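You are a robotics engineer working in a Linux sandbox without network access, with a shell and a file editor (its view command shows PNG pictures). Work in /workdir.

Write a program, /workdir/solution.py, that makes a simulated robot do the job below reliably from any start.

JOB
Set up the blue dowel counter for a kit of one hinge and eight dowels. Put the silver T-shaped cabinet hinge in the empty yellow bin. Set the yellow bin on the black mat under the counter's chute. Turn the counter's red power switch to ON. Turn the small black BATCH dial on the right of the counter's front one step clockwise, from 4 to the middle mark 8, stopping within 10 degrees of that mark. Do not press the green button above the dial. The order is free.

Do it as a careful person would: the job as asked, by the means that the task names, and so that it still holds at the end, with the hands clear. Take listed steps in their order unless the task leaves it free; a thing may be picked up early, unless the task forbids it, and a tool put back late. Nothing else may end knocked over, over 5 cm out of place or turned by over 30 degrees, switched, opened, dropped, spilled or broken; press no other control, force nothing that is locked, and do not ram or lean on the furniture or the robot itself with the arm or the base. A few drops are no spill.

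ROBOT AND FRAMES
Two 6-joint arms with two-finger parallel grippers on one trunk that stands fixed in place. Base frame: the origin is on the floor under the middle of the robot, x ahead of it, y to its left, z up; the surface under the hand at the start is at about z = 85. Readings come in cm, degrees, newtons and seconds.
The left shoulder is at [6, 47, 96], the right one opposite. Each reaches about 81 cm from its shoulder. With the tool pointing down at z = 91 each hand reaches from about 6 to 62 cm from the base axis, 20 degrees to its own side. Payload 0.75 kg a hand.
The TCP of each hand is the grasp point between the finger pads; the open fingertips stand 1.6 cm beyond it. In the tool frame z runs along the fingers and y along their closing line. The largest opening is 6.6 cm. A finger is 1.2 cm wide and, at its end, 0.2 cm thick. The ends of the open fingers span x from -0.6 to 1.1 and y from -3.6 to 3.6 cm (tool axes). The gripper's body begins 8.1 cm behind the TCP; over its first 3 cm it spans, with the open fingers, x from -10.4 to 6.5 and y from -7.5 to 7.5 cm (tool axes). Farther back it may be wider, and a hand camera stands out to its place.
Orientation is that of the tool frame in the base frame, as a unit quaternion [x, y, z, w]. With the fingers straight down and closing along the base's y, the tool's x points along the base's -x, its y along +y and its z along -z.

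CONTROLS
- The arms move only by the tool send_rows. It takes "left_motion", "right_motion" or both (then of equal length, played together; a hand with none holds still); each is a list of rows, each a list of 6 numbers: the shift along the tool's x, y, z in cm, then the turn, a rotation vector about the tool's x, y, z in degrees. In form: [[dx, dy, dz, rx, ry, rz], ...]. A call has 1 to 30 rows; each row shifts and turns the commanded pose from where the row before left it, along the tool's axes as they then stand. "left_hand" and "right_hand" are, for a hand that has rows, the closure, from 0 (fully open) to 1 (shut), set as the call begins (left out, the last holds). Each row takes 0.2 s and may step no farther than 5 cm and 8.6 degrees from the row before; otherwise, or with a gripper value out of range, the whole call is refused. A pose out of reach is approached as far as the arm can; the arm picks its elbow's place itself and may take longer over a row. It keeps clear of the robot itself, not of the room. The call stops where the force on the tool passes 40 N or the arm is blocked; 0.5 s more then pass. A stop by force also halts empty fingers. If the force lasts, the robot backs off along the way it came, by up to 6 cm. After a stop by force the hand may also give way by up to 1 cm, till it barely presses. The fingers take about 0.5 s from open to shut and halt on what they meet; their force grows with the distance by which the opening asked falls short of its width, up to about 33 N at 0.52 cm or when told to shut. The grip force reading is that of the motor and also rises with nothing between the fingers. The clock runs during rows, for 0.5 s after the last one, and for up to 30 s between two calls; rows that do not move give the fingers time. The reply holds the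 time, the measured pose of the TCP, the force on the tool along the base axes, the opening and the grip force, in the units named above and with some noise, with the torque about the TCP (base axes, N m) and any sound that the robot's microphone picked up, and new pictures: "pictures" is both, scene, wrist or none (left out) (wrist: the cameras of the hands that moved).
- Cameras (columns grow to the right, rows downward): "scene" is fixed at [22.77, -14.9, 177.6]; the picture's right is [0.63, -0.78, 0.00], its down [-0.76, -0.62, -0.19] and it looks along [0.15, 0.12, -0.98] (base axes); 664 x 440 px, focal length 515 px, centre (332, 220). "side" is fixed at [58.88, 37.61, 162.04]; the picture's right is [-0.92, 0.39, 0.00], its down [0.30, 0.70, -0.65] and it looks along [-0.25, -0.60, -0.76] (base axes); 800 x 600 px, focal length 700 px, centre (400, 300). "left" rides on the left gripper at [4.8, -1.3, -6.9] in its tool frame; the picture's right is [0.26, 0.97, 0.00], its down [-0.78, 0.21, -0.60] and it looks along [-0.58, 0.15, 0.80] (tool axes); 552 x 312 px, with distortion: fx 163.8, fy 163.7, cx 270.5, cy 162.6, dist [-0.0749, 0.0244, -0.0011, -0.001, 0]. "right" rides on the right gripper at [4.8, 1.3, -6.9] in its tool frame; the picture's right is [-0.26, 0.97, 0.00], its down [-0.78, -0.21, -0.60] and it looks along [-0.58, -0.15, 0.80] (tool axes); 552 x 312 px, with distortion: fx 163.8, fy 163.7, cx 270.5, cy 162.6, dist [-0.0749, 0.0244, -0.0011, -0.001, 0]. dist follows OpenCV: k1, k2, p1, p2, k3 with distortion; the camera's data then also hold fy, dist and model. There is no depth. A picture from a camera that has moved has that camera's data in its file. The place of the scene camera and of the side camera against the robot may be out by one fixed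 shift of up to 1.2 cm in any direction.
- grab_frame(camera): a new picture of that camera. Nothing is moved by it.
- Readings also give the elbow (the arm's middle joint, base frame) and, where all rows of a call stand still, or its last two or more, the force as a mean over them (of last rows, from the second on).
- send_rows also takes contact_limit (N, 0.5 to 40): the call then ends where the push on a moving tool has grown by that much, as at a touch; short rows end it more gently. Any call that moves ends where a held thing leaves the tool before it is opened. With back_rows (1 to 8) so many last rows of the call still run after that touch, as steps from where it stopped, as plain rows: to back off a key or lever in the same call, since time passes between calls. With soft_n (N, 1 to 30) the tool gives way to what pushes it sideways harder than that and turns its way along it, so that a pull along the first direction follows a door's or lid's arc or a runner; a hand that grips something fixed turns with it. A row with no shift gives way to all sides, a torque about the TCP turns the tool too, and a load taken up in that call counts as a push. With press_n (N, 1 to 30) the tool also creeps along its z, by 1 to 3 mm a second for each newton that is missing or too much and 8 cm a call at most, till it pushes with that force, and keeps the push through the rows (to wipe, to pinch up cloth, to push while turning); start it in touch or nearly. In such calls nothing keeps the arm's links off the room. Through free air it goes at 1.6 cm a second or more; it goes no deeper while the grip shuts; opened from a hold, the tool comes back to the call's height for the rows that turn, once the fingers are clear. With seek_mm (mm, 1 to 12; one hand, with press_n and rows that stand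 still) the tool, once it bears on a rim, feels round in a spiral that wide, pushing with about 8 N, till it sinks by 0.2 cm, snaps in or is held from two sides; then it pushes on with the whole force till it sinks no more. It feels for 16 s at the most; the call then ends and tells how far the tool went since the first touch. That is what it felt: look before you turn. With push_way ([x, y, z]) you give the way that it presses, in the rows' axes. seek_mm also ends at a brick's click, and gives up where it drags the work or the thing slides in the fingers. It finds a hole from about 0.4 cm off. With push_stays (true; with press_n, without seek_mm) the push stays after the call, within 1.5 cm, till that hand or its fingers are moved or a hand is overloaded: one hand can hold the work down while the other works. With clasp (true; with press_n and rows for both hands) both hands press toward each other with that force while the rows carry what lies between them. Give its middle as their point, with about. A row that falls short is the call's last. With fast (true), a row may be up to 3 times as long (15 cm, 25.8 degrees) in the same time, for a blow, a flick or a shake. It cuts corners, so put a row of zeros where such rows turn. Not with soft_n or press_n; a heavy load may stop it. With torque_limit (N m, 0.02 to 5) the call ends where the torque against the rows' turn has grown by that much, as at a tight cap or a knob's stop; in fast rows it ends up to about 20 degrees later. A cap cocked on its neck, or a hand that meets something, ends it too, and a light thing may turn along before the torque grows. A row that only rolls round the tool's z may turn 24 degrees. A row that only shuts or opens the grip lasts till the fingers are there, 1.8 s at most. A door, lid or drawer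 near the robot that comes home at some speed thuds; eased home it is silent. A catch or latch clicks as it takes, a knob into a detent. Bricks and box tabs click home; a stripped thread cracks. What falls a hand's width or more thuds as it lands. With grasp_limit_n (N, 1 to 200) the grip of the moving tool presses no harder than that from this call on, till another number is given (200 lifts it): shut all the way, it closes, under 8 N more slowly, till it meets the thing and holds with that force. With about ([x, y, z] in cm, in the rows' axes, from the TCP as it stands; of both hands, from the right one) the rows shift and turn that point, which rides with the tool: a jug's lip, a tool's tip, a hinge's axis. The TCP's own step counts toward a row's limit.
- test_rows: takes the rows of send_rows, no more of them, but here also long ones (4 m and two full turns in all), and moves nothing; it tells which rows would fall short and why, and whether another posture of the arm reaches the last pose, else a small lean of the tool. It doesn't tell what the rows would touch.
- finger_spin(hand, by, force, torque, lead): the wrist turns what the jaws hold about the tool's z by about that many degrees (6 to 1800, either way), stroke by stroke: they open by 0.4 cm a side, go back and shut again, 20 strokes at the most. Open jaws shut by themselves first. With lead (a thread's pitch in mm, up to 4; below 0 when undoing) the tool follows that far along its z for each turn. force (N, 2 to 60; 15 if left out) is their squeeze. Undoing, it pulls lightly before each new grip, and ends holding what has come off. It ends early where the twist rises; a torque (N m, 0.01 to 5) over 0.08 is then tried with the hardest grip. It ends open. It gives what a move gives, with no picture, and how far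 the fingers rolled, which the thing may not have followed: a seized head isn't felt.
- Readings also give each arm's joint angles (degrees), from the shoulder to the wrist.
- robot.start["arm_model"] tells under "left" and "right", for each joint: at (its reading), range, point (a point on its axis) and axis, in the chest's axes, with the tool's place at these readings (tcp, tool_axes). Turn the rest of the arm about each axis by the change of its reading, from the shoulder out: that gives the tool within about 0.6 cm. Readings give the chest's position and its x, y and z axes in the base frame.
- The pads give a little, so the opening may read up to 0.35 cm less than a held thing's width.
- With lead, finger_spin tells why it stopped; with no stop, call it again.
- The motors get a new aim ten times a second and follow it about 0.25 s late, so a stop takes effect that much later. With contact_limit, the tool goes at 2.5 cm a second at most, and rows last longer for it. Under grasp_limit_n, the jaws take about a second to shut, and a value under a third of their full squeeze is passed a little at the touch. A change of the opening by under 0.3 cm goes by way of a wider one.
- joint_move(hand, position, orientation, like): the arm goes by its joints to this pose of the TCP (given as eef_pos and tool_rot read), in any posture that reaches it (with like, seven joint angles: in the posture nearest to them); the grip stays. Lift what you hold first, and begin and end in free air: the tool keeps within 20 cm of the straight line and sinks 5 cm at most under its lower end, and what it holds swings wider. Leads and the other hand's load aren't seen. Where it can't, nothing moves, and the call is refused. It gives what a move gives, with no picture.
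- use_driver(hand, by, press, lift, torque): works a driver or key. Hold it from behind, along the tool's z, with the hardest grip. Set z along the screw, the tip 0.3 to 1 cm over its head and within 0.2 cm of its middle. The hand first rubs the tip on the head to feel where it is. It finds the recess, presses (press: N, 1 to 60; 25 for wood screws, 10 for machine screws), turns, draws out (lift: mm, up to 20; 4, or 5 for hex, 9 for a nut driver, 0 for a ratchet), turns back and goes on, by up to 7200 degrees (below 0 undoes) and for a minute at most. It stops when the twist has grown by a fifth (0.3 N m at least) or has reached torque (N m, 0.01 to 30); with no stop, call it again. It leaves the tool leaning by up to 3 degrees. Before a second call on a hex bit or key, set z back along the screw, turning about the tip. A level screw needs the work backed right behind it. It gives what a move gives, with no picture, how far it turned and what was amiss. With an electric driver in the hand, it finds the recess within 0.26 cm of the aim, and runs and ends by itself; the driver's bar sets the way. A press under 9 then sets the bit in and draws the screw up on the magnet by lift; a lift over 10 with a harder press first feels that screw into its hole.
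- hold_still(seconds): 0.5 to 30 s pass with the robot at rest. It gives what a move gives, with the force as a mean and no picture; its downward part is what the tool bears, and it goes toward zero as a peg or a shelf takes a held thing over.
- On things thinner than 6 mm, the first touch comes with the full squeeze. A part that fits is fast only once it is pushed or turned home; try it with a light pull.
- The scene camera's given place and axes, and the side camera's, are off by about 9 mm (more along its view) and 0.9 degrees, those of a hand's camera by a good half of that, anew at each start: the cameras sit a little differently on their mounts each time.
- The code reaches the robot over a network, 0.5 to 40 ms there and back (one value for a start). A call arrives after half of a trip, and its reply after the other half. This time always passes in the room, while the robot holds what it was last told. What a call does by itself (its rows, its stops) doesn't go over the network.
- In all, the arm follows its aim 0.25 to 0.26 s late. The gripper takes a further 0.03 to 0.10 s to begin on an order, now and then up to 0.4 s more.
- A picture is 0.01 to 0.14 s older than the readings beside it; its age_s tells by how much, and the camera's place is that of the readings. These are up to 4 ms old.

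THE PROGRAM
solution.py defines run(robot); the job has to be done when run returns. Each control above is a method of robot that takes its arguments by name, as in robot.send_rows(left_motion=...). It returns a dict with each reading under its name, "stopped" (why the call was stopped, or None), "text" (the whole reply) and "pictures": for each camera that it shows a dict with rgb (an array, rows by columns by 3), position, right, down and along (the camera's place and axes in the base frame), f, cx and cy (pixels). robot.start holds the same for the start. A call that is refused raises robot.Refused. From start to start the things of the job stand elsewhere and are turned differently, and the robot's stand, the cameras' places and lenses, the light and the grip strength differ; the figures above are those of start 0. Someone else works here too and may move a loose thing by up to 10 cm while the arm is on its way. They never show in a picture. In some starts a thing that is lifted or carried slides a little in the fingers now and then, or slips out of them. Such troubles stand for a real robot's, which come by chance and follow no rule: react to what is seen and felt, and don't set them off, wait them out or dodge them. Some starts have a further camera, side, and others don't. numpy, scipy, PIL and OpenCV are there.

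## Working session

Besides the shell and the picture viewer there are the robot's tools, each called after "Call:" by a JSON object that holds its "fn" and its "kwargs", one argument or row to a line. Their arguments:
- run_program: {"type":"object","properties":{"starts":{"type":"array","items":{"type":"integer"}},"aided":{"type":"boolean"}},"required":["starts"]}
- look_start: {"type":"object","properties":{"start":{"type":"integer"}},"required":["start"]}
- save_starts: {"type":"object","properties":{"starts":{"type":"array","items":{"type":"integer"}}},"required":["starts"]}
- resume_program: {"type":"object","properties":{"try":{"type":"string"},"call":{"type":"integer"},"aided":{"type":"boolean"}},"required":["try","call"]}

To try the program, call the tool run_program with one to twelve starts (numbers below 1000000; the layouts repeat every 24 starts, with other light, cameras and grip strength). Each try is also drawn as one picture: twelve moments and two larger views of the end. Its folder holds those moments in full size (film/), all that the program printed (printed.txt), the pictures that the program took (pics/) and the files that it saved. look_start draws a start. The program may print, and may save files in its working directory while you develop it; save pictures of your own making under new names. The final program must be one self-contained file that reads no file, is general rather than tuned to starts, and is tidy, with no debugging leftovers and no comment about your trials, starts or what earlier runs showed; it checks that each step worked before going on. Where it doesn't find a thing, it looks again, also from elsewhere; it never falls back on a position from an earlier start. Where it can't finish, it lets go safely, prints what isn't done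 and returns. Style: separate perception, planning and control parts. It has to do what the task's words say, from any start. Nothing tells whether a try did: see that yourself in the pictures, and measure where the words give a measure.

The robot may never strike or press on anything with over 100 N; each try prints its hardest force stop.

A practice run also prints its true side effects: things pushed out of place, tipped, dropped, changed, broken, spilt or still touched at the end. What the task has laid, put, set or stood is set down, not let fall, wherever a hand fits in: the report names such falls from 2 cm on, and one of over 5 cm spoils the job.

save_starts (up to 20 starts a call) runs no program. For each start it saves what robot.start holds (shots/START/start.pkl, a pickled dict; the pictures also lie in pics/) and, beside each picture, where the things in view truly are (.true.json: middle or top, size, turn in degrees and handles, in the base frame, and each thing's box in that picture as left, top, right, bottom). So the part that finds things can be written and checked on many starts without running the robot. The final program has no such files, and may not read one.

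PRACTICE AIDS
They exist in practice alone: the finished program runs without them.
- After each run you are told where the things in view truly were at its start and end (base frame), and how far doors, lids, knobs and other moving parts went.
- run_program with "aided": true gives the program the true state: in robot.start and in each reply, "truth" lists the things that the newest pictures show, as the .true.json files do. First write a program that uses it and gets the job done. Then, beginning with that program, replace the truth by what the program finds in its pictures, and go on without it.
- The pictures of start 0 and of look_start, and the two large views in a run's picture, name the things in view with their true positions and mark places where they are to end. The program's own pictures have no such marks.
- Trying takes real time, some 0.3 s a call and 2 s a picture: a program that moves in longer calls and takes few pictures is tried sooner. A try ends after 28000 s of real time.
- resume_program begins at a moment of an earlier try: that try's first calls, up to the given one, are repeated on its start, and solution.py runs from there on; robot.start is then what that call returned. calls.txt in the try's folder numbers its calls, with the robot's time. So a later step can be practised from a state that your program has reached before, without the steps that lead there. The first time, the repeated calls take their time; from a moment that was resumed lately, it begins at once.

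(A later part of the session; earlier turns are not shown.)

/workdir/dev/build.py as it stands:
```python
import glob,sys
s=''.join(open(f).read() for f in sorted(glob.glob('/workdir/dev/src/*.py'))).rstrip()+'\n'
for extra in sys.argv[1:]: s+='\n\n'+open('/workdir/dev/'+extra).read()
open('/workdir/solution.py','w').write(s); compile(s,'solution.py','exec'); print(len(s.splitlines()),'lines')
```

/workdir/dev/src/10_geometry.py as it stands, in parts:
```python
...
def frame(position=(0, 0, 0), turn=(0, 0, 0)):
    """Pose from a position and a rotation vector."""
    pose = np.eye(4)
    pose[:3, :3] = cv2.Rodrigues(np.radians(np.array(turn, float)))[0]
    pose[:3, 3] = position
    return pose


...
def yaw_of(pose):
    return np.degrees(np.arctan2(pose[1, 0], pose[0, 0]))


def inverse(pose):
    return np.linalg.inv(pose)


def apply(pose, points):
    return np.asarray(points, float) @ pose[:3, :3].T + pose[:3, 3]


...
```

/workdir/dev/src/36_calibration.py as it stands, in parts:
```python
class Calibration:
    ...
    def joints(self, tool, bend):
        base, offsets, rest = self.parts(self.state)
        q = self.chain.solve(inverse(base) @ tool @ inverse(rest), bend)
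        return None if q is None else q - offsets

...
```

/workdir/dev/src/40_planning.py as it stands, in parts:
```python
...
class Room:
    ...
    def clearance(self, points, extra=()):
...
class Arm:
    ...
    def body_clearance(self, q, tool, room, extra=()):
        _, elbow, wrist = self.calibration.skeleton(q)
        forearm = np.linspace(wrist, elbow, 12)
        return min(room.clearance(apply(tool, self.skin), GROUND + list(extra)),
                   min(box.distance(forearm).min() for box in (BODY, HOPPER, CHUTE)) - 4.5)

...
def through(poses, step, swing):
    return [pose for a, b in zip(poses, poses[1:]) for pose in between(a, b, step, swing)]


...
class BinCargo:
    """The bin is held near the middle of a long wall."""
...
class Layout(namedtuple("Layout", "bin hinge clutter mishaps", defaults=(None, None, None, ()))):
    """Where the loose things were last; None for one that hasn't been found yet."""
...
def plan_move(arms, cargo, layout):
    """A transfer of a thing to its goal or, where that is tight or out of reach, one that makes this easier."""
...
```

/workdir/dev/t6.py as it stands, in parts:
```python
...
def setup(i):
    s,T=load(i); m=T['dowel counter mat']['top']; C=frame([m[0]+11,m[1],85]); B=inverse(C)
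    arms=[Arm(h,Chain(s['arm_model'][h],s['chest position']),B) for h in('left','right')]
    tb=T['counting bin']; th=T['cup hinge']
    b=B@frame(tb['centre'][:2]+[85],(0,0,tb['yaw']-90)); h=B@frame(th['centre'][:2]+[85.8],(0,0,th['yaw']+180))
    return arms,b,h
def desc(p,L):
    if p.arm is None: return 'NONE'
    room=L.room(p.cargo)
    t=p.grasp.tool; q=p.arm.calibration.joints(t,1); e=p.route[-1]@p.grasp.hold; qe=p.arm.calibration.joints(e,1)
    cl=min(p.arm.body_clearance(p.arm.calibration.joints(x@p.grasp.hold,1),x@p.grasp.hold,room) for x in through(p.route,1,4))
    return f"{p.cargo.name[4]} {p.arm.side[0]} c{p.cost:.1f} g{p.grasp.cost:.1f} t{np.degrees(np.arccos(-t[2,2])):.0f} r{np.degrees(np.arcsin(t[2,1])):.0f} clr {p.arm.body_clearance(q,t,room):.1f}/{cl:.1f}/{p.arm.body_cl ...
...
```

```bash
cd /workdir/dev; python summ.py 008; cut -c1-190 ../runs/008_start66/dev.txt | sed -n '/plan the hinge/,$p' | head -70
```

```text
== 008_start50 cpu 34.689978617 cams ['scene', 'right', 'left']
   plans hr7.2 bl3.7 bl3.7 br1.5 | knobs -58.5 1.0 -44.5 45.0 | gaps 1.04 1.84 0.24 0.24 1.08
   bin 0.1 0.1 0.1 0.3 0.4 0.1 0.1 0.1 0.1 0.1 0.5 0.2 0.2 | hinge 0.3 0.3 0.4 0.2 0.2 0.2 0.1 0.1 0.1 0.1 0.2 0.2
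== 008_start51 cpu 53.717368016 cams ['scene', 'right', 'left']
   plans hr12.5 hl2.3 hl2.3 bl8.4 | knobs -58.5 2.0 -45.5 43.5 | gaps 1.04 1.63 1.63 0.22 1.07
   bin 0.3 0.3 0.3 0.2 0.3 0.3 0.3 0.3 1.0 0.3 0.1 0.1 0.3 0.3 | hinge 0.4 0.4 0.1 0.1 0.3 0.2 0.4 0.4 0.3 0.2 0.8/14(.57) 0.8/14(.57)
== 008_start54 cpu 115.372655801 cams ['scene', 'right', 'left']
   adapt NONE
   SETBACK the right arm stopped: stopped in row 1 (right hand): the force on the tool passed its limit at 40 N (the readings are from after the stop); t
   SETBACK the left arm stopped: stopped in row 16 (left hand): the held thing left the tool; the commanded pose is now the measured one
   plans bl4.6 bl4.2 br1.7 bl51.8 hr16.6 hr15.6 hl11.2 hl4.7 br6.8 | knobs -59.5 1.5 -45.0 42.5 | gaps 1.06 0.23 0.23 1.6 1.9 1.6 0.23 1.03
   bin 0.1 0.1 0.4 0.1 1.1 1.1 0.3 0.2 0.4 1.1 0.3 0.2 0.2 0.2 0.2 1.1 1.1 1.1 0.4 1.1 1.1 1.1 1.1 1.1 1.1 1.2 0.5 0.2 0.1 | hinge 17.6/145(.54) 17.6/145 18.7/18 18.5/23(.49) 20.6/81 20.8/86(.59) 0.3(.59) 0.3 0.3 0.5 0.3 0.1 0.4 0.4 0.2 0.3 0.3 0.1 0.4 0.4 0.1 0.2(.55) 0.2 0.3 1.3/180 0.9/179
== 008_start56 cpu 39.531951588 cams ['scene', 'right', 'left']
   plans hl3.9 hl4.1 bl8.3 | knobs -58.5 2.5 -45.0 44.5 | gaps 1.05 1.59 0.24 1.08
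   bin 0.9 0.9 0.9 0.9 0.2 0.9 0.1 0.1 0.6 0.6 | hinge 0.2 0.2 0.2 0.0 0.3 0.1 0.1 0.1 0.1
== 008_start58 cpu 59.630357775 cams ['scene', 'right', 'left']
   SETBACK the hinge or its goal isn't seen where the hand can get at it
   SETBACK the right arm stopped: stopped in row 11 (right hand): the held thing left the tool; the commanded pose is now the measured one
   plans hl7.5 hl7.7 hr7.9 hr8.2 hl2.0 bl8.0 | knobs -58.0 3.0 -45.5 46.5 | gaps 1.05 1.64 1.64 1.64 0.23 1.09
   bin 0.1 0.1 0.4 0.4 0.3 0.3 0.3 0.3 0.3 0.3 0.1 0.1 0.3 0.3 0.3 0.1 0.0 0.1 0.2 0.3 | hinge 0.1 0.1 0.1 None 0.3 0.1 0.1 0.3 0.1 0.1 0.4 0.2 0.2 0.4(.57) 0.1 0.5 0.1 0.1
== 008_start62 cpu 31.440676386 cams ['scene', 'right', 'left']
   plans hl8.9 hl8.4 br8.8 | knobs -60.0 1.5 -45.0 43.5 | gaps 1.06 1.63 0.24 1.08
   bin 0.1 0.1 0.1 0.3 0.4 0.1 0.1 0.1 0.5 0.5 | hinge 0.3 0.3 0.1 0.1 0.1 0.2 0.9 0.2 0.2
== 008_start66 cpu 55.685324147 cams ['scene', 'right', 'left']
   SETBACK the hinge isn't in the fingers
   plans hr9.0 bl16.6 hl11.9 bl6.6 | knobs -58.5 2.0 -46.0 45.0 | gaps 1.04 0.0 1.92 0.24 1.12
   bin 0.1 0.1 0.3 0.4 0.1 0.2 0.2 0.3 0.5 1.3 0.8 0.2 0.2 | hinge 0.2 0.2 0.2 8.1/79 0.4 0.1 0.1 1.5/20(.46) 1.6/13(.54) 0.4 1.3(.50) 1.3(.50)
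== 008_start67 cpu 124.370207332 cams ['scene', 'right', 'left']
   plans bl7.2 br8.0 hr5.3 br1.6 | knobs -57.5 4.0 -43.5 44.5 | gaps 1.05 0.24 1.62 0.24 1.08
   bin 0.1 0.1 0.1 0.2 0.2 0.2 0.2 0.1 0.2 0.1 0.5 0.4 0.3 | hinge 0.1 0.1 0.1 0.1 0.1 0.4 0.1 0.5(.54) 0.9(.59) 0.9(.56) 0.1 0.2
== 008_start70 cpu 46.918436022 cams ['scene', 'right', 'left']
   SETBACK the left arm stopped: stopped in row 19 (left hand): the force on the tool passed its limit at 40 N (the readings are from after the stop); th
   plans hr6.8 hl1.5 hl2.2 bl7.8 bl7.9 | knobs -58.5 2.0 -45.5 44.0 | gaps 1.06 1.65 1.65 0.26 0.26 1.09
   bin 0.2 0.2 0.2 0.2 0.2 0.2 0.2 0.2 0.2 0.2 0.1 0.2 0.3 0.1 0.3 0.4 0.4 | hinge 0.2 0.2 0.2 0.2 0.3 0.4 0.3 0.5/7(.51) 0.5 0.7 0.5(.51) 0.6 0.6 1.0/175(.54) 1.0/176(.54)
== 008_start71 cpu 92.03077544 cams ['scene', 'right', 'left']
   plans hr38.9 hr5.9 hl3.3 hl3.3 bl7.4 bl1.3 | knobs -57.5 3.0 -44.5 44.5 | gaps 1.05 1.6 1.6 1.6 0.24 0.24 1.09
   bin 0.1 0.1 0.1 0.1 0.1 0.1 0.3 0.1 0.3 0.1 0.1 0.1 0.3 0.2 0.1 0.1 0.1 0.1 0.1 0.2 0.2 | hinge 0.2 0.2 0.2 0.2 0.3 0.3 0.3 0.4 0.4 0.2 0.1 0.2 0.1 0.1 0.2 0.2 0.1 0.1
 plan the hinge: the hinge right cost 9.0 z [ 0.57  0.19 -0.8 ] y [ 0.56 -0.8   0.21] goal [-20.19   3.81   0.8 ] 5 2.8s
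   r grip 3.8 gap 3.8 f 0.0 F [3.9, 1.6, -3.2]
   t68 r swing 1 to [  53.    5.  108.  -32.   42. -144.] at [-27.4  -9.5  12.6] dq [ 0.  -0.1 -0.  -0.3 -0.1 -0.1]
  look #13 r sup 1.00 n 101 surprise 0.18 1.2 ok True left [0.09 0.6 ] st [ 0.4 -0.  -0.  -0.  -0.5 -0.  -0.2 -0.1 -1.4 -1.5]
  bin [13, 14] [-18.2   19.67   0.  ] 68 true [-18.4  19.5   2.5] 68 1.1s
  hinge [-15.2  -5.8   0.8] 35 sc 0.74 true [-15.   -5.8   1.5] 36 0.6s
  adapt the hinge right cost 1.4 z [ 0.57  0.19 -0.8 ] y [ 0.56 -0.8   0.21] goal [-20.19   3.81   0.8 ] 5
   t71 r swing 1 to [  46.   25.   91.  -29.   35. -151.] at [-17.7  -6.3   6.4] dq [-0.1  0.2 -0.3 -0.  -0.1 -0.1]
  look #15 r sup 0.97 n 34 surprise 0.28 0.7 ok True left [0.08 0.38] st [ 0.4 -0.   0.  -0.  -0.4 -0.  -0.1 -0.2 -1.5 -1.5]
  bin [15, 16] [-18.18  19.84   0.  ] 68 true [-18.4  19.5   2.5] 68 1.0s
  hinge [-15.2  -5.    0.8] 27 sc 0.66 true [-14.2   3.    1.6] -52 0.5s
  adapt the hinge right cost 2.1 z [ 0.59  0.11 -0.8 ] y [ 0.44 -0.87  0.21] goal [-20.19   3.81   0.8 ] 5
   t75 r follow 6 at [-16.1  -4.9   4.3] err [-0.01 -0.07 -0.08] 0.3 dq [ 0.1  0.  -0.2 -0.2  0.2 -0.1] F [-12.3, -11.8, 0.5] trim [ 0.1  0.   0.1  0.1  0.1 -0.2]
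   t76 r follow 3 at [-15.3  -4.6   3.2] err [-0.02  0.1   0.01] 0.3 dq [ 0.  -0.   0.  -0.3  0.2  0.3] F [-12.3, -12.2, 2.8] trim [ 0.1  0.   0.1 -0.   0.2 -0. ]
   t78 r follow 4 at [-14.9  -4.6   2.8] err [-0.    0.04  0.66] 0.5 dq [-0.1  0.6  0.1  0.3 -0.5 -0.1] F [-4.8, -0.3, 10.3] trim [ 0.1  0.   0.1 -0.   0.2 -0. ]
   r grip 0 gap 0.0 f 17.5 F [0.9, 3.4, 7.8]
 SETBACK the hinge isn't in the fingers
   r grip 3.2 gap 3.04 f 0.1 F [-4.1, -5.9, 10.9]
   t82 r follow 5 at [-17.1  -5.8   6.3] err [-0.07  0.02  0.1 ] 0.4 dq [ 0.   0.2 -0.  -0.4 -0.   0. ] F [12.5, 12.2, -4.8] trim [ 0.1  0.1  0.1 -0.3  0.2 -0. ]
   t89 r swing 2 to [-20. -30. 100.  -0.  95.  -0.] at [-37.6 -50.6  31.1] dq [-0.2 -0.2  0.2  0.2 -0.3  0.1]
  bin [17] [-18.26  19.52  -0.  ] 68 true [-18.4  19.5   2.5] 68 0.7s
  hinge [-13.8   4.4   0.8] -62 sc 0.64 true [-13.6   4.1   1.5] -62 0.4s
 plan the hinge: the bin left cost 16.6 z [-0. -0. -1.] y [-0.93  0.37  0.  ] goal [-15.  24.   0.] 0 10.1s
   l grip 6.6 gap 6.6 f 0.0 F [0.6, 0.7, 0.7]
   t103 l swing 1 to [-20. -30. 100.  -0.  70.  -0.] at [-32.6  62.7  34.8] dq [-0.2 -0.2  0.   0.4 -0.1  0.1]
   t104 l swing 1 to [-20. -30. 100.   0.  31.   0.] at [-26.4  65.   46.6] dq [ 0.1 -0.1  0.4 -0.5 -0.3 -0.2]
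   t106 l swing 1 to [ 10. -30. 100.   0.  60.  -0.] at [-28.6  46.2  37.5] dq [ 0.1  0.   0.1 -0.2  0.2  0.4]
  mount sup 0.88 d [-0.08 -0.4   0.16]
   t110 l swing 1 to [ 62.  22.  78. -43.  47.  62.] at [-24.8   5.8  18.3] dq [ 0.1  0.2  0.1 -0.7 -0.1  0.5]
  look #21 l sup 0.80 n 315 surprise 2.87 4.3 ok True left [0.12 0.22] st [ 1.5 -0.2 -0.   0.1 -1.4  0.3  0.2  0.8  1.4  1.7]
   t112 l swing 1 to [ 62.  22.  78. -44.  46. 122.] at [-22.3   6.9  17.2] dq [-0.1  0.  -0.4  0.4  0.5 -0.3]
  look #22 l sup 0.93 n 243 surprise 0.36 1.1 ok True left [0.2  0.46] st [ 1.7 -0.3 -0.   0.  -1.4  0.2  0.1  1.3  1.6  0.9]
 plan the hinge: the hinge left cost 11.9 z [ 0.5  -0.14 -0.85] y [0.81 0.42 0.41] goal [-17.44  21.56   0.4 ] -112 14.7s
   l grip 3.8 gap 3.8 f 0.2 F [-6.3, 12.4, -2.3]
   t132 l swing 1 to [ 61.  23.  78. -26.  56.   1.] at [-26.1   8.5  13.4] dq [ 0.  -0.1  0.2 -0.1 -0.2  0. ]
  look #23 l sup 0.97 n 111 surprise 0.46 0.6 ok True left [0.36 0.61] st [ 1.8 -0.1  0.  -0.  -1.2  0.2  0.1  1.1  1.7  1.2]
  bin [23, 24] [-18.22  19.6   -0.  ] 68 true [-18.4  19.5   2.5] 68 1.2s
  hinge [-13.6   4.2   0.8] -64 sc 0.83 true [-13.6   4.1   1.5] -62 0.6s
  adapt the hinge left cost 7.4 z [ 0.5  -0.16 -0.85] y [0.82 0.4  0.41] goal [-17.41  21.65   0.4 ] -112
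   t136 l swing 1 to [ 54.  44.  53. -22.  56. -10.] at [-16.5   4.8   7.3] dq [ 0.1  0.4 -0.4 -0.3  0.2  0.3]
  look #25 l sup 0.95 n 122 surprise 0.38 1.3 ok True left [0.23 0.92] st [ 2.2 -0.2 -0.  -0.2 -0.7  0.1  0.1  1.   2.4  1.7]
  bin [25, 26] [-18.32  19.68  -0.  ] 67 true [-18.4  19.5   2.5] 68 0.5s
  hinge [-13.6   4.2   0.8] -64 sc 0.78 true [-13.6   4.1   1.5] -62 0.6s
  adapt the hinge left cost 6.6 z [ 0.5  -0.16 -0.85] y [0.82 0.4  0.41] goal [-17.46  21.71   0.4 ] -113
   t139 l follow 4 at [-15.2   4.3   5.2] err [ 0.03 -0.02  0.24] 0.2 dq [-0.   0.1  0.2  0.2 -0.2 -0.1] F [-15.8, 21.0, -0.9] trim [-0.   0.1  0.1  0.1 -0.1 -0.1]
   t140 l follow 3 at [-14.5   4.1   3.8] err [ 0.02 -0.03  0.02] 0.4 dq [ 0.  -0.   0.1 -0.2 -0.   0.6] F [-17.1, 20.6, 0.1] trim [-0.   0.   0.2 -0.  -0.1  0.2]
   t142 l follow 4 at [-14.1   4.    3.2] err [0.16 0.02 0.61] 0.7 dq [ 0.1  0.4  0.1  0.3 -0.1 -0.3] F [6.6, -12.3, 12.0] trim [-0.   0.   0.2 -0.  -0.1  0.2]
   l grip 0 gap 1.92 f 21.6 F [8.2, -13.9, 9.9]
   t149 l follow 23 at [-17.4  21.8   8.5] err [ 0.07  0.01 -0.07] 0.3 dq [ 0.1 -0.1 -0.  -0.3  0.1  0.3] F [-12.2, 4.5, -1.4] trim [ 0.1 -0.   0.2 -0.2 -0.   0.4]
  look #27 l sup 0.00 n 0  st [ 2.2 -0.2 -0.  -0.2 -0.7  0.1  0.1  1.   2.4  1.7]
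  bin [27, 28] [-18.48  19.74  -0.  ] 67 true [-18.4  19.5   2.5] 68 1.1s
   t152 l follow 7 at [-17.5  21.8   3.2] err [-0.1  -0.01 -0.15] 0.4 dq [-0.2 -0.1 -0.   0.3 -0.1 -0.2] F [-1.7, 2.2, 2.6] trim [ 0.1 -0.   0.2 -0.2 -0.   0.4]
   t153 l follow 3 at [-17.3  21.5   2.9] err [ 0.09 -0.27  0.86] 0.9 dq [-0.1  0.7  0.3 -0.4 -0.2 -0.4] F [9.0, -4.8, 16.1] trim [ 0.1 -0.   0.2 -0.2 -0.   0.4]
   l grip 3.2 gap 3.2 f 0.4 F [2.6, -1.2, 7.3]
   t156 l follow 5 at [-16.8  23.3   6.3] err [0.   0.06 0.05] 0.4 dq [-0.  -0.   0.2  0.3 -0.3 -0.5] F [-2.3, -0.1, -7.8] trim [ 0.1 -0.   0.3  0.  -0.2  0.2]
   t164 l swing 2 to [-20. -30. 100.  -0.  95.   0.] at [-37.9  59.5  30.6] dq [-0.2 -0.1  0.   0.1  0.3 -0.2]
  bin [29] [-18.72  19.67  -0.  ] 68 true [-18.3  19.5   2.5] 68 0.9s
  hinge [-18.4  20.4   0.4] -132 sc 0.46 true [-17.3  21.4   1.1] -112 0.5s
 plan the bin: the bin left cost 6.6 z [ 0.24  0.6  -0.77] y [ 0.93 -0.38 -0.  ] goal [-11.2   0.    0.8] 0 1.0s
   l grip 4.2 gap 4.2 f 0.1 F [2.8, 0.4, -4.6]
   t172 l swing 1 to [ 69.  23.  79. -29. 104. -48.] at [-36.8  20.6  14.8] dq [-0.  -0.  -0.1 -0.2 -0.  -0. ]
  look #30 l sup 0.00 n 0  st [ 2.2 -0.2 -0.  -0.2 -0.7  0.1  0.1  1.   2.4  1.7]
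  bin [30, 31] [-19.19  18.6   -0.  ] 68 true [-18.3  19.5   2.5] 68 1.2s
  hinge [-18.8  20.8   0.4] -125 sc 0.54 true [-17.3  21.4   1.1] -112 0.6s
  adapt the bin left cost 4.3 z [ 0.24  0.6  -0.77] y [ 0.93 -0.37  0.  ] goal [-11.2   0.    0.8] 0
   t175 l swing 1 to [ 62.  44.  55. -33. 104. -55.] at [-27.8  15.9   8.6] dq [ 0.   0.2 -0.3 -0.1  0.   0. ]
  look #32 l sup 0.00 n 0  st [ 2.2 -0.2 -0.  -0.2 -0.7  0.1  0.1  1.   2.4  1.7]
  bin [32, 33] [-18.94  18.99   0.  ] 67 true [-18.3  19.5   2.5] 68 1.2s
  hinge [-17.4  21.8   0.4] -114 sc 0.60 true [-17.3  21.4   1.1] -112 0.7s
  adapt the bin left cost 4.0 z [ 0.25  0.59 -0.77] y [ 0.92 -0.39  0.  ] goal [-11.2   0.    0.8] 0
```

```bash
cd /workdir/dev; cut -c1-230 ../runs/008_start70/dev.txt | sed -n '/plan the bin/,$p' | head -60; cut -c1-230 ../runs/008_start54/dev.txt | sed -n '/plan the hinge/,$p' | head -40
```

```text
 plan the bin: the bin left cost 7.8 z [ 0.48 -0.15 -0.87] y [ 0.29  0.96 -0.  ] goal [-11.2   0.    0.8] 0 0.8s
   l grip 4.2 gap 4.22 f 0.1 F [3.2, 3.2, 1.0]
   t173 l swing 1 to [ 29. -24. 129. -10.  46.  13.] at [-20.9  39.2  15.9] dq [ 0.4 -0.2  0.2 -0.2 -0.4 -0. ]
  look #32 l sup 0.98 n 44 surprise 0.92 1.4 ok True left [0.7  1.27] st [-0.6  2.   0.  -0.1 -0.8 -0.2  0.5  2.9  0.7  1. ]
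  bin [32, 33] [-6.97 29.02  0.  ] -17 true [-6.9 28.9  2.5] 163 1.3s
  hinge [-8.6 29.   0.4] 0 sc 0.62 true [-8.7 28.5  1.1] 3 0.6s
  adapt the bin left cost 6.3 z [ 0.48 -0.14 -0.87] y [0.29 0.96 0.  ] goal [-11.2   0.    0.8] 0
   t176 l swing 1 to [ 23.   0. 117.  -8.  32.   8.] at [-10.4  37.4   9.7] dq [ 0.1  0.1 -0.3  0.2 -0.3 -0.1]
  look #34 l sup 1.00 n 4  st [-0.6  2.   0.  -0.1 -0.8 -0.2  0.5  2.9  0.7  1. ]
  bin [34, 35] [-6.93 29.12 -0.  ] -17 true [-6.9 28.9  2.5] 163 1.2s
  hinge [-9.2 29.   0.4] 4 sc 0.72 true [-8.7 28.5  1.1] 3 0.6s
  adapt the bin left cost 6.3 z [ 0.48 -0.15 -0.87] y [ 0.29  0.96 -0.  ] goal [-11.2   0.    0.8] 0
   t180 l follow 4 at [-9.  37.2  7.5] err [ 0.    0.19 -0.1 ] 0.6 dq [ 0.1 -0.1  0.1  0.5 -0.4 -0.6] F [-11.1, 4.6, 1.6] trim [-0.  -0.1  0.4  0.2 -0.3 -0.1]
   t182 l follow 7 at [-7.2 36.6  4.3] err [-0.07  0.23  0.04] 0.5 dq [ 0.2  0.2 -0.2  0.2 -0.2 -0.5] F [-9.9, 5.8, 2.4] trim [ 0.1 -0.   0.2  0.3 -0.4 -0.4]
   t183 l follow 3 at [-7.1 36.1  3.7] err [-0.21 -0.25 -0.08] 0.5 dq [-0.2  0.1 -0.4 -0.8  0.3  0.7] F [-11.6, 2.7, 1.9] trim [ 0.1 -0.   0.2  0.3 -0.4 -0.4]
   l grip 0 gap 0.26 f 20.6 F [-11.0, 3.8, 1.4]
   !! send_rows stopped in row 19 (left hand): the force on the tool passed its limit at 40 N (the readings are from after the stop); the commanded pose is now the measured one ['t: 188.7', 'stops so far: 1, the hardest at 40 N', 
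 SETBACK the left arm stopped: stopped in row 19 (left hand): the force on the tool passed its limit at 40 N (the readings are from after the stop); the commanded pose is now the measured one
   t192 l follow 15 at [-6.6 36.1  7.3] err [ 0.22 -0.17  0.82] 1.9 dq [ 0.3  1.  -0.2 -1.7  1.1  1.7] F [-12.8, 4.2, -2.9] trim [ 0.2  0.5  0.1 -0.2  0.2  0.2]
   t194 l follow 2 at [-6.8 36.1  6.8] err [ 0.01 -0.18  0.41] 0.9 dq [ 0.1  0.5  0.1 -1.3  0.   1.6] F [-12.6, 6.1, -2.0] trim [ 0.2  0.8  0.2 -0.8  0.2  0.7]
   t194 l follow 1 at [-7.  36.3  6.5] err [-0.15 -0.05  0.11] 0.4 dq [-0.1  0.4 -0.3  0.1  0.1  0.1] F [-1.4, 2.6, 2.4] trim [ 0.2  1.  -0.  -0.7  0.3  0.8]
   t196 l follow 3 at [-6.9 36.3  4.8] err [-0.02 -0.05  0.04] 0.1 dq [-0.   0.1 -0.  -0.1  0.   0.1] F [-2.1, 1.3, 3.2] trim [ 0.2  1.  -0.  -0.7  0.3  0.8]
   t197 l follow 4 at [-6.6 36.2  4.1] err [ 0.26 -0.1   0.67] 0.8 dq [-0.   0.5  0.4  0.2 -0.2 -0.4] F [-0.3, 1.0, 12.4] trim [ 0.2  1.  -0.  -0.7  0.3  0.8]
   l grip 2.4 gap 2.44 f 0.1 F [2.0, -0.7, 6.4]
   t200 l follow 7 at [-10.1  37.   10. ] err [-0.02 -0.27  0.51] 1.4 dq [-0.1  0.8 -0.3 -0.8  0.8  0.6] F [12.8, -6.6, -3.6] trim [ 0.1  1.4 -0.2 -1.1  0.7  1.1]
   t204 l swing 1 to [-20. -28. 100.  -1.  96.   1.] at [-28.1  60.2  30.1] dq [-0.2 -1.5  0.2  1.2 -0.7 -1. ]
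  bin [36] [-6.71 28.95 -0.  ] -17 true [-6.7 28.7  2.5] 163 0.8s
  hinge [-8.6 29.   0.4] 3 sc 0.51 true [-8.7 28.5  1.1] 0 0.6s
 plan the bin: the bin left cost 7.9 z [ 0.48 -0.15 -0.87] y [ 0.3   0.95 -0.  ] goal [-11.2   0.    0.8] 0 1.0s
   l grip 4.2 gap 4.26 f 0.1 F [3.9, 1.1, -1.7]
   t210 l swing 1 to [ 29. -22. 127. -11.  46.  14.] at [-20.4  39.1  15.2] dq [-0.1 -1.8  0.5  1.2 -0.8 -1.4]
  look #37 l sup 1.00 n 32 surprise 0.56 1.2 ok True left [0.5 1.2] st [-0.6  2.   0.  -0.1 -0.8 -0.2  0.6  2.9  0.6  1. ]
  bin [37, 38] [-6.76 28.82 -0.  ] -17 true [-6.7 28.7  2.5] 163 1.3s
  hinge [-9.  29.   0.4] -3 sc 0.64 true [-8.7 28.5  1.1] 0 0.7s
  adapt the bin left cost 6.5 z [ 0.48 -0.15 -0.87] y [0.3  0.96 0.  ] goal [-11.2   0.    0.8] 0
   t213 l swing 1 to [ 24.   2. 116.  -9.  33.   8.] at [-10.2  37.2   8.7] dq [-0.3 -1.5  0.1  1.3 -0.8 -1.3]
  look #39 l sup 1.00 n 1  st [-0.6  2.   0.  -0.1 -0.8 -0.2  0.6  2.9  0.6  1. ]
  bin [39, 40] [-6.64 28.97 -0.  ] -18 true [-6.7 28.7  2.5] 163 1.2s
  hinge [-9.  29.   0.4] 2 sc 0.73 true [-8.7 28.5  1.1] 0 0.6s
  adapt the bin left cost 6.5 z [ 0.48 -0.15 -0.87] y [0.31 0.95 0.  ] goal [-11.2   0.    0.8] 0
   t217 l follow 5 at [-8.8 37.1  6.3] err [-0.25  0.22 -1.29] 2.4 dq [-0.2 -1.6  0.1  1.3 -0.9 -1.5] F [-11.9, 3.5, 2.3] trim [-0.   0.9 -0.1 -0.6  0.2  0.5]
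   t218 l follow 2 at [-8.5 36.9  7.2] err [ 0.11  0.09 -0.44] 0.8 dq [-0.1 -0.8  0.3  1.  -0.2 -1.2] F [13.8, -6.5, -0.9] trim [-0.   0.4  0.  -0.   0.1 -0. ]
   t219 l follow 1 at [-8.6 36.9  7.5] err [-0.03  0.05 -0.16] 0.3 dq [ 0.1 -0.2  0.  -0.4 -0.1  0.4] F [14.2, -7.2, -2.0] trim [ 0.   0.3  0.  -0.2  0.   0.2]
   t221 l follow 7 at [-6.8 36.4  3.7] err [-0.03  0.12 -0.56] 0.5 dq [ 0.1 -0.7 -0.2  0.4  0.3 -0.2] F [-11.6, 5.3, 3.4] trim [ 0.1 -0.  -0.   0.   0.2  0.1]
   t222 l follow 2 at [-6.5 36.1  3.6] err [-0.   -0.04 -0.15] 0.3 dq [ 0.  -0.2 -0.  -0.4  0.1  0.2] F [-11.3, 3.7, 3.3] trim [ 0.1 -0.  -0.   0.   0.2  0.1]
   l grip 0 gap 0.26 f 20.9 F [-10.3, 4.1, 0.5]
   t234 l follow 46 at [-13.5   7.1   6.3] err [-0.23  0.16 -0.13] 0.4 dq [-0.2  0.2 -0.6  0.1 -0.1 -0.3] F [-11.3, 20.1, -3.3] trim [-0.   0.1 -0.4  0.1  0.2 -0. ]
   t235 l follow 1 at [-13.3   6.9   6.3] err [-0.06 -0.03 -0.09] 0.2 dq [-0.1 -0.2  0.2 -0.1 -0.2  0. ] F [-10.9, 18.5, -1.4] trim [-0.1  0.  -0.3  0.1  0.1 -0. ]
   t236 l follow 2 at [-13.3   6.9   5.4] err [-0.06 -0.   -0.16] 0.2 dq [-0.1 -0.2  0.   0.  -0.1 -0. ] F [1.9, -3.1, 4.7] trim [-0.1  0.  -0.3  0.1  0.1 -0. ]
   t238 l follow 3 at [-13.2   6.7   4.7] err [ 0.08 -0.16  0.45] 0.5 dq [-0.1  0.1  0.5  0.1 -0.3 -0.2] F [0.8, -4.9, 9.5] trim [-0.1  0.  -0.3  0.1  0.1 -0. ]
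   l grip 2.4 gap 2.44 f 0.1 F [-0.7, -2.8, 6.4]
   t241 l follow 7 at [-16.5   6.5  10.9] err [ 0.23 -0.2   0.35] 0.4 dq [ 0.1 -0.4  1.3 -0.  -0.6  0.1] F [1.7, -0.9, -8.0] trim [-0.  -0.2  0.2  0.1 -0.3  0.1]
   t246 l swing 2 to [-20. -30. 100.  -0.  95.   0.] at [-28.3  59.8  30.8] dq [-0.4  0.1  0.2  0.4  0.1 -0.5]
  bin [41] [-11.48  -0.2    0.8 ] 1 true [-11.8  -0.4   3.3] -180 0.8s
  hinge [-12.6  -0.8   1.2] -168 sc 0.54 true [-13.6  -1.1   1.9] 17 0.6s
 plan the power switch ('left', 1.9, -1, array([ 0.,  0., -8.]))
   l grip 6.6 gap 6.6 f 0.0 F [7.7, 0.1, 4.9]
   t257 l swing 2 to [ 67.  26. 108.  64. -69.   4.] at [-13.9  13.5  14. ] dq [-0.2  0.2 -0.3 -0.6  0.5  0.2]
  look #42 l sup 0.82 n 159 surprise 0.72 2.6 ok True left [0.34 1.01] st [-0.1  2.  -0.1 -0.3 -0.3 -0.3  0.3  2.9  1.4  1.5]
   l grip 6.6 gap 6.6 f 0.0 F [-6.4, 9.3, 4.1]
 plan the hinge: the hinge right cost 16.6 z [ 0.57 -0.03 -0.82] y [-0.05 -1.   -0.  ] goal [-20.2    4.12   0.8 ] -3 13.1s
   r grip 3.8 gap 3.8 f 0.1 F [2.6, -1.6, 2.8]
   t188 r swing 1 to [  56.    6.  106.  -36.   53. -103.] at [-27.6  -2.1  12.8] dq [ 0.1 -0.1  0.4 -0.6 -0.1  0.4]
  look #32 r sup 1.00 n 87 surprise 0.17 1.0 ok True left [0.12 0.67] st [-0.1 -1.2  0.1  0.3 -0.1 -0.3  0.3 -0.7  1.2  0.2]
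  bin [32, 33] [-11.61  19.81  -0.  ] -180 true [-11.3  19.7   2.5] -180 1.3s
  hinge [-15.4   0.8   0.8] -3 sc 0.69 true [-15.1   0.7   1.5] -3 0.6s
  adapt the hinge right cost 3.3 z [ 0.57 -0.03 -0.82] y [-0.05 -1.   -0.  ] goal [-20.2    4.12   0.8 ] -3
   t192 r swing 1 to [  48.   25.   90.  -36.   45. -108.] at [-17.7   1.    6.3] dq [-0.2  0.2 -0.1 -0.1 -0.1  0.2]
  look #34 r sup 1.00 n 47 surprise 0.36 0.7 ok True left [0.13 0.36] st [-0.  -1.2  0.1  0.3  0.  -0.4  0.4 -0.7  1.2  0.2]
  bin [34, 35] [-11.12  19.72   0.  ] -179 true [-11.3  19.7   2.5] -180 1.2s
  hinge [-15.    0.6   0.8] -3 sc 0.80 true [-15.1   0.7   1.5] -3 0.6s
  adapt the hinge right cost 7.8 z [ 0.57 -0.03 -0.82] y [-0.05 -1.   -0.  ] goal [-20.2    4.12   0.8 ] -3
   t196 r follow 4 at [-15.8   0.8   4.1] err [-0.06  0.15 -0.03] 0.4 dq [-0.1 -0.1  0.1 -0.3  0.1  0.5] F [-11.3, -10.0, 3.4] trim [ 0.1  0.2 -0.2  0.1  0.   0. ]
   t197 r follow 3 at [-14.9   0.6   3. ] err [0.02 0.05 0.02] 0.2 dq [-0.1 -0.1  0.2  0.3 -0.2 -0.4] F [-11.5, -9.8, 2.6] trim [ 0.   0.1 -0.1  0.3 -0.1 -0.2]
   t198 r follow 4 at [-14.5   0.9   2.6] err [0.05 0.27 0.73] 0.9 dq [-0.1  0.7  0.2 -0.2  0.   0.2] F [-2.0, 3.3, 12.1] trim [ 0.   0.1 -0.1  0.3 -0.1 -0.2]
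   !! send_rows stopped in row 1 (right hand): the force on the tool passed its limit at 40 N (the readings are from after the stop); the commanded pose is now the measured one ['t: 199.3', 'stops so far: 1, the hardest at 40 N', 
 SETBACK the right arm stopped: stopped in row 1 (right hand): the force on the tool passed its limit at 40 N (the readings are from after the stop); the commanded pose is now the measured one
   t200 r follow 1 at [-14.5   0.9   4.7] err [0.11 0.36 1.23] 1.3 dq [-0.1  1.   0.5 -0.5 -0.2  0.4] F [0.6, -0.5, -8.6] trim [-0.   0.7  0.2  0.  -0.1  0. ]
   t201 r follow 2 at [-14.3   0.6   4.4] err [0.28 0.03 0.95] 1.4 dq [ 0.3  1.  -0.2  0.1  0.7  0. ] F [1.2, 3.5, 5.6] trim [0.1 1.2 0.  0.1 0.3 0. ]
   t202 r follow 2 at [-14.4   0.5   4.1] err [ 0.16 -0.05  0.58] 0.7 dq [ 0.2  0.6 -0.1  0.   0.2  0. ] F [-10.6, -13.4, 3.7] trim [ 0.2  1.6 -0.   0.1  0.4  0.1]
   t203 r follow 1 at [-14.5   0.6   3.5] err [ 0.06  0.01 -0.02] 0.2 dq [-0.  -0.2  0.2  0.1 -0.2 -0.3] F [-7.0, -6.9, 3.3] trim [ 0.2  1.5  0.1  0.2  0.3 -0.1]
   t204 r follow 1 at [-14.7   0.7   3.3] err [-0.16  0.08 -0.25] 0.6 dq [-0.1 -0.3  0.2 -0.5 -0.3  0.4] F [7.6, 6.8, -7.6] trim [ 0.2  1.5  0.1  0.2  0.3 -0.1]
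   t206 r follow 3 at [-14.6   0.8   2.6] err [-0.05  0.24  0.4 ] 0.2 dq [-0.2  0.2  0.5 -0.4 -0.5  0.5] F [-1.5, 1.1, 11.3] trim [ 0.2  1.5  0.1  0.2  0.3 -0.1]
   r grip 3.2 gap 3.23 f 0.1 F [-5.0, -5.1, 0.0]
   t209 r follow 5 at [-17.1   0.9   6.2] err [ 0.06  0.14 -0.1 ] 0.2 dq [ 0.  -0.3  0.4 -0.3  0.   0.2] F [13.0, 12.9, -5.5] trim [0.2 1.3 0.3 0.  0.3 0. ]
   t216 r swing 2 to [-20. -28. 100.  -0.  95.  -0.] at [-37.3 -39.9  30.2] dq [-0.5 -1.5 -0.3  0.1 -0.1  0.2]
  bin [36] [-11.52  19.75  -0.  ] 179 true [-11.3  19.7   2.5] -180 0.9s
  hinge [-15.4   1.    0.8] -5 sc 0.64 true [-15.    0.9   1.5] -4 0.5s
 plan the hinge: the hinge right cost 15.6 z [ 0.67 -0.06 -0.74] y [0.09 1.   0.  ] goal [-20.19   4.19   0.8 ] -5 15.4s
   r grip 3.8 gap 3.84 f 0.1 F [-1.0, 0.4, -2.5]
   t239 r swing 1 to [ 61.   7. 110. -47.  55.  91.] at [-29.   -2.   11.5] dq [-0.1 -1.5  0.1 -0.4 -0.8  0.4]
  look #37 r sup 0.96 n 278 surprise 0.17 0.8 ok True left [0.09 0.39] st [ 0.  -1.2  0.1  0.3  0.1 -0.4  0.5 -0.7  1.1  0.2]
  bin [37, 38] [-11.48  19.74  -0.  ] 180 true [-11.3  19.7   2.5] -180 1.2s
  hinge [-15.4   1.    0.8] -5 sc 0.66 true [-15.    0.9   1.5] -4 0.6s
  adapt the hinge right cost 0.5 z [ 0.67 -0.06 -0.74] y [0.09 1.   0.  ] goal [-20.19   4.19   0.8 ] -5
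   t242 r swing 1 to [ 52.  26.  96. -50.  47.  89.] at [-19.5   1.    4.8] dq [-0.3 -1.3 -0.2 -0.5 -1.   0.2]
  look #39 r sup 0.78 n 121 surprise 0.58 1.2 ok True left [0.19 0.86] st [ 0.  -1.3  0.2  0.3  0.2 -0.3  0.6 -0.7  0.9  0.4]
  bin [39, 40] [-11.52  19.77   0.  ] 179 true [-11.3  19.7   2.5] -180 1.2s
  hinge [-15.2   0.8   0.8] -3 sc 0.72 true [-15.    0.9   1.5] -4 0.6s
  adapt the hinge right cost 0.6 z [ 0.67 -0.04 -0.74] y [0.05 1.   0.  ] goal [-20.19   4.19   0.8 ] -5
```

```bash
cd /workdir/runs/008_start70; grep -n -B3 -A3 -i "stop" calls.txt | cut -c1-250 | head -30; grep '!! send_rows stopped' dev.txt; ls film; cd ../008_start58; grep -A8 'left the tool' dev.txt | cut -c1-200 | head -14; cd /workdir/dev; cat t6.py; cat vw.py
```

```text
   !! send_rows stopped in row 19 (left hand): the force on the tool passed its limit at 40 N (the readings are from after the stop); the commanded pose is now the measured one ['t: 188.7', 'stops so far: 1, the hardest at 40 N', 'stopped in row 19 (left hand): the force on the tool passed its limit at 40 N (the readings are from after the stop); the commanded pose is now the measured one']
00_0s.png
01_13s.png
02_34s.png
03_62s.png
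04_85s.png
05_106s.png
06_128s.png
07_150s.png
08_173s.png
09_210s.png
10_246s.png
11_287s.png
   !! send_rows stopped in row 11 (right hand): the held thing left the tool; the commanded pose is now the measured one ['t: 125.9', 'stopped in row 11 (right hand): the held thing left the tool; the
 SETBACK the right arm stopped: stopped in row 11 (right hand): the held thing left the tool; the commanded pose is now the measured one
   r grip 3.2 gap 3.2 f 0.0 F [-15.1, -9.6, -0.2]
   t129 r follow 5 at [-15.7  -5.7  13.1] err [ 0.33 -0.02  0.64] 0.9 dq [ 0.3  0.1  0.9 -0.1 -0.5  0.5] F [16.2, 13.0, -1.7] trim [ 0.1  0.3  0.5  0.1 -0.2 -0.1]
   t133 r swing 1 to [-20. -29. 100.   0.  95.  -1.] at [-32.9 -55.5  30.5] dq [-0.2 -0.6 -0.3 -0.2  0.3  0.6]
  bin [27] [-13.8   22.82   0.  ] 109 true [-13.7  22.5   2.5] -71 0.9s
  hinge [-15.4  -3.2   0.8] 99 sc 0.93 true [-15.4  -2.9   1.5] 99 0.6s
 plan the hinge: the hinge right cost 8.2 z [-0.03  0.67 -0.74] y [-0.98 -0.16 -0.1 ] goal [-20.17   3.66   0.8 ] 9 6.4s
   r grip 3.8 gap 3.78 f 0.1 F [6.7, -1.9, 3.6]
   t147 r swing 2 to [ 37.  11. 103.  51.  50. -89.] at [-25.2  -9.2  12.1] dq [ 0.1 -0.3 -0.4 -0.1 -0.4 -0.3]
from t4 import *
def setup(i):
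    s,T=load(i); m=T['dowel counter mat']['top']; C=frame([m[0]+11,m[1],85]); B=inverse(C)
    arms=[Arm(h,Chain(s['arm_model'][h],s['chest position']),B) for h in('left','right')]
    tb=T['counting bin']; th=T['cup hinge']
    b=B@frame(tb['centre'][:2]+[85],(0,0,tb['yaw']-90)); h=B@frame(th['centre'][:2]+[85.8],(0,0,th['yaw']+180))
    return arms,b,h
def desc(p,L):
    if p.arm is None: return 'NONE'
    room=L.room(p.cargo)
    t=p.grasp.tool; q=p.arm.calibration.joints(t,1); e=p.route[-1]@p.grasp.hold; qe=p.arm.calibration.joints(e,1)
    cl=min(p.arm.body_clearance(p.arm.calibration.joints(x@p.grasp.hold,1),x@p.grasp.hold,room) for x in through(p.route,1,4))
    return f"{p.cargo.name[4]} {p.arm.side[0]} c{p.cost:.1f} g{p.grasp.cost:.1f} t{np.degrees(np.arccos(-t[2,2])):.0f} r{np.degrees(np.arcsin(t[2,1])):.0f} clr {p.arm.body_clearance(q,t,room):.1f}/{cl:.1f}/{p.arm.body_clearance(qe,e,room):.1f} el {q[2]:.0f}/{qe[2]:.0f} to {p.route[-1][:2,3].round(0)}"
if __name__=='__main__':
  for i in range(int(sys.argv[1]),24,2):
    arms,b,h=setup(i); L=Layout(b,h); o=f'{i}'; t0=time.time()
    for k in range(7):
        c=HingeCargo if not L.stowed else BinCargo if not stands_in_place(L.bin) else None
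        if c is None: break
        p=plan_move(arms,c,L); o+=' | '+desc(p,L)
        if p.arm is None: break
        L=L.after(p)
    print(o,f'{time.time()-t0:.0f}s',[len(plan_viewpoints(a,(-9,0,4),L.room())) for a in arms],flush=True)
from t5 import *
np.set_printoptions(suppress=True,linewidth=200)
def views(run):
    out=[]
    for n,d in enumerate(pickle.load(open((glob.glob(f'/workdir/runs/{run}/views.pkl')+glob.glob(f'/workdir/dev/sv/{run}/views.pkl'))[0],'rb'))):
        g=d['given']; v=View(dict(rgb=d['rgb'],position=g[:3,3],right=g[:3,0],down=g[:3,1],along=g[:3,2],f=d['focal'][0],fy=d['focal'][1],cx=d['centre'][0]+.5,cy=d['centre'][1]+.5,dist=d['lens']))
        v.pose=d['pose']; v.name=d['name']; v.n=n; v.readings=d['readings']; v.truth=d['truth']; v.screens=[Box(*b,pose=p) for b,p in d['screens']]; out.append(v)
    return out
def tp(v,name):
    m=v.truth['dowel counter mat']['top']; t=v.truth[name]; c=np.array(t['centre'])-[m[0]+11,m[1],85]
    return frame(c-[0,0,2.5],(0,0,t['yaw']-90)) if 'bin' in name else frame(c-[0,0,.7],(0,0,t['yaw']+180))
def show(v,sets=(),size=(552,312)):
    im=np.ascontiguousarray(v.rgb.astype(np.uint8))
    for b,c in sets: draw(v,b,im,c)
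    im=cv2.resize(im,size); cv2.putText(im,f'{v.n} {v.name}',(4,16),0,.55,(255,0,255),2); return im
if __name__=='__main__':
    ims=[]
    for a in sys.argv[1:]:
        if not a.isdigit(): V=views(a)
        else: ims.append(show(V[int(a)]))
    mont(ims,3,'m0.jpg')
```

View /workdir/runs/008_start70/film.png

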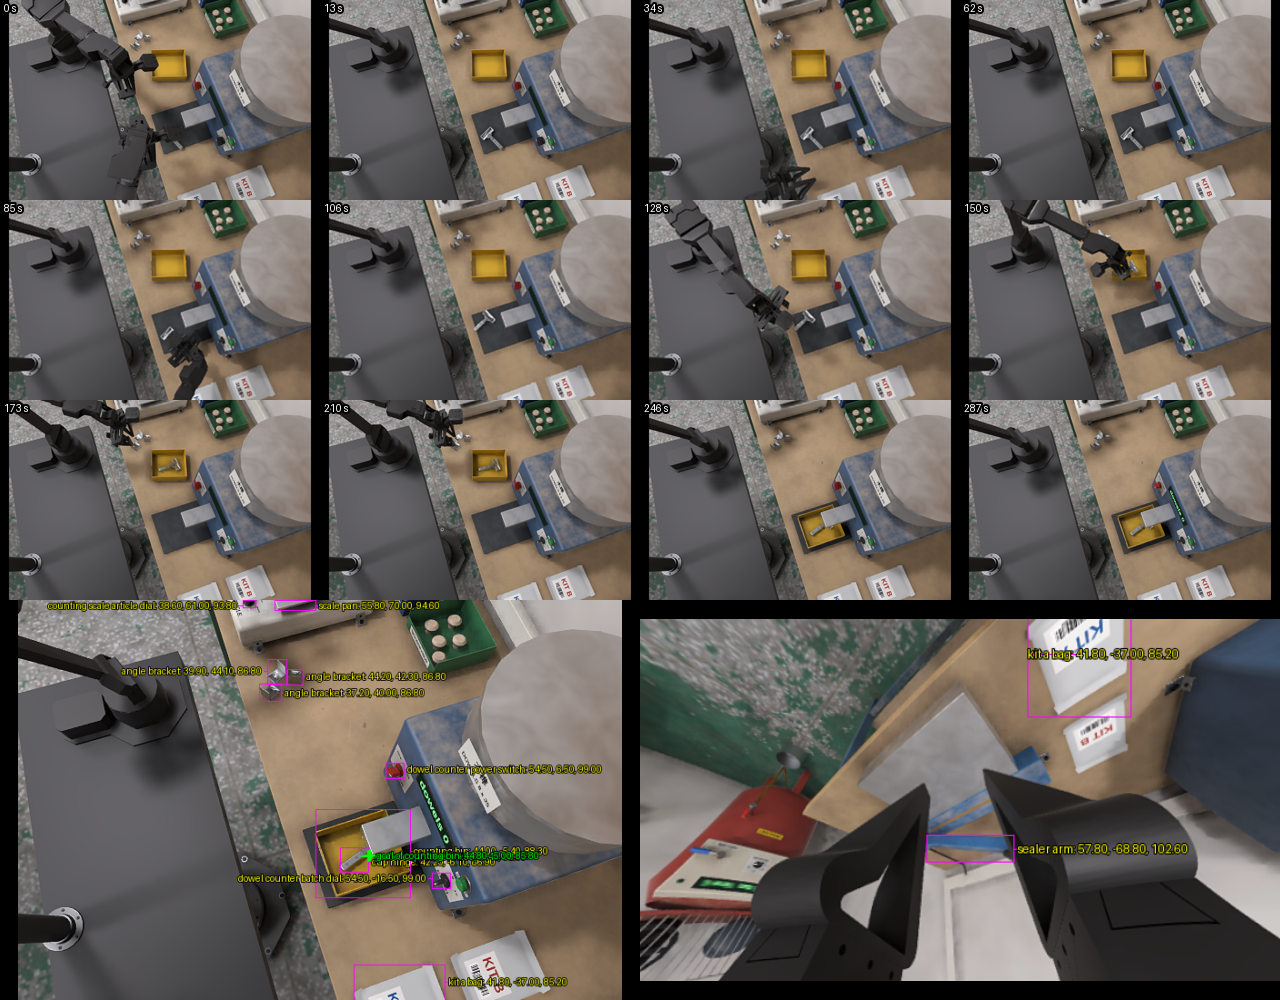

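```bash
cd /workdir/dev; export OMP_NUM_THREADS=1 OPENBLAS_NUM_THREADS=1; python build.py; head -12 t4.py t5.py t3.py | cut -c1-160; cat > /tmp/a.py <<'E'
import sys; sys.path.insert(0,'/workdir/dev')
from t6 import *
np.set_printoptions(suppress=True,linewidth=200)
arms,b,h=setup(22); print(b[:3,3],yaw_of(b))
L=Layout(b,b@frame((-2,0,0.4)))
p=plan_move(arms[:1],BinCargo,L); print(desc(p,L))
room=L.room(BinCargo)
for k,x in enumerate(through([r@p.grasp.hold for r in p.route[:-1]],1.2,4)):
    q=p.arm.calibration.joints(x,1)
    if k%2==0: print(k+1,x[:3,3].round(1),q.round(0),round(p.arm.body_clearance(q,x,room),1), round(room.clearance(apply(x@inverse(p.grasp.hold),BinCargo.skin)),1))
E
python /tmp/a.py; sed -n '150,165p' ../runs/008_start70/calls.txt | cut -c1-200
```

```text
1650 lines
==> t4.py <==
from t1 import *
import sys,time
def tool(s,h): return frame(s[h+'_eef_pos'],Rotation.from_quat(s[h+'_tool_rot']).as_rotvec(degrees=True))
def limb(a,b,r):
    z=(b-a)/norm(b-a); ax=np.cross([0,0,1],z); ang=np.degrees(np.arctan2(norm(ax),z[2]))
    return Box((-r,r),(-r,r),(-r,norm(b-a)+r),pose=frame(a,ax/norm(ax)*ang))
def parts(s):
    o=[]
    for h in('left','right'):
        ch=Chain(s['arm_model'][h],s['chest position']); P,_,t=ch.links(np.array(s[h+'_joint angles'])[ch.MOVING])
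        o+=blind(place(hand_boxes(h)+finger_boxes(6.6),t),1)+[limb(P[1],P[2],5),limb(P[2],P[3],5)]
    return o

==> t5.py <==
from t4 import *
def zoom(v,X,r,S,sets):
    c=v.project(np.array(X,float)); h=r*v.focal[0]/norm(np.array(X)-v.eye); sc=S/2/h; off=c+.5-h
    im=cv2.warpAffine((255*(v.rgb/255)**.8).astype(np.uint8),np.array([[1/sc,0,off[0]-.5+.5/sc],[0,1/sc,off[1]-.5+.5/sc]]),(S,S),flags=cv2.INTER_CUBIC|cv2.WARP_
    for b,col in sets:
        for x in b:
            p,_=x.edges(r/40); px=(v.project(p)+.5-off)*sc
            for u in px[((px>=0)&(px<S)).all(1)].astype(int): im[u[1],u[0]]=col
    return im
if __name__=='__main__':
  ims=[]
  for i in (9,10,6,5):

==> t3.py <==
from t1 import *
D=pickle.load(open('D.pkl','rb'))
for st,d in zip((3,4,12,16),D):
    s,T=load(st); ch=Chain(s['arm_model']['left'],s['chest position'])
    A=[];b=[];W=[];fk=[];TT=[]
    for q,t,tt,sup,cnt,spr in d[2:]:
        q=q[ch.MOVING]; P,ax,tl=ch.links(q); fk.append(np.r_[separation(tl,t),abs(ch.solve(t,1)-q).max()])
        J=np.vstack([np.radians(np.cross(ax,t[:3,3]-P)).T,ax.T]); tq=ch.burden(q); TT.append(tq)
        M=np.zeros((6,6)); M[:3,:3]=M[3:,3:]=t[:3,:3]
        A.append(np.hstack([J,J*np.tanh(tq/0.1),M])); b.append(np.r_[tt[:3,3]-t[:3,3],turn_of(tt@inverse(t))]); W.append(1/np.r_[[.1+spr[:3].max()/2]*3,[.2+spr[
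    if st==3: print(np.max(fk,0),ch.upper,ch.fore,ch.hand,ch.crook); print(np.round(TT,2)[[0,6,8,9,10]])
    A=np.vstack(A);b=np.concatenate(b);W=np.concatenate(W)
[-7.  28.9  0. ] 163.0
b l c7.7 g1.1 t30 r0 clr 6.1/1.3/1.3 el 116/67 to [-11.   0.]
1 [-6.9 36.1  4.6] [ 21.  11. 115.  -5.  25.   8.] 7.0 3.2
3 [-6.9 36.1  6.4] [ 21.   9. 114.  -5.  28.   8.] 8.0 3.2
5 [-8.  34.2  6.4] [ 25.   8. 114.  -8.  28.  14.] 8.0 2.7
7 [-9.1 32.2  6.4] [ 28.   8. 114. -12.  29.  20.] 8.0 3.2
9 [-10.2  30.3   6.4] [ 32.   8. 114. -15.  29.  27.] 8.0 3.6
11 [-11.3  28.4   6.4] [ 36.   8. 114. -18.  30.  32.] 8.0 4.1
13 [-12.4  26.5   6.4] [ 39.   9. 113. -21.  31.  38.] 8.0 4.6
15 [-13.4  24.5   6.4] [ 42.  10. 112. -23.  33.  42.] 8.0 5.1
17 [-13.7  22.2   6.4] [ 46.  12. 108. -26.  36.  49.] 8.0 4.6
19 [-14.   19.8   6.4] [ 49.  15. 104. -28.  39.  55.] 8.0 4.3
21 [-14.3  17.5   6.4] [ 52.  18.  99. -29.  43.  60.] 8.0 4.4
23 [-14.6  15.1   6.4] [ 54.  22.  94. -30.  47.  64.] 7.2 4.6
25 [-14.8  12.8   6.4] [ 57.  25.  88. -30.  51.  67.] 5.8 4.9
27 [-15.1  10.4   6.4] [ 59.  29.  82. -30.  55.  70.] 5.2 5.1
29 [-15.4   8.1   6.4] [ 61.  33.  74. -30.  60.  72.] 3.8 5.3
31 [-14.4   6.9   6.4] [ 61.  37.  68. -29.  63.  71.] 2.7 4.4
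150 192.4 s send_rows
151 193.5 s send_rows
152 194.4 s send_rows
153 195.7 s send_rows
154 197.2 s send_rows
155 198.4 s send_rows
156 200.5 s send_rows
157 201.7 s joint_move
158 202.8 s joint_move
159 203.9 s joint_move
160 203.9 s grab_frame
161 207.5 s send_rows
162 208.7 s joint_move
163 209.9 s joint_move
164 209.9 s grab_frame
165 210.1 s grab_frame
```

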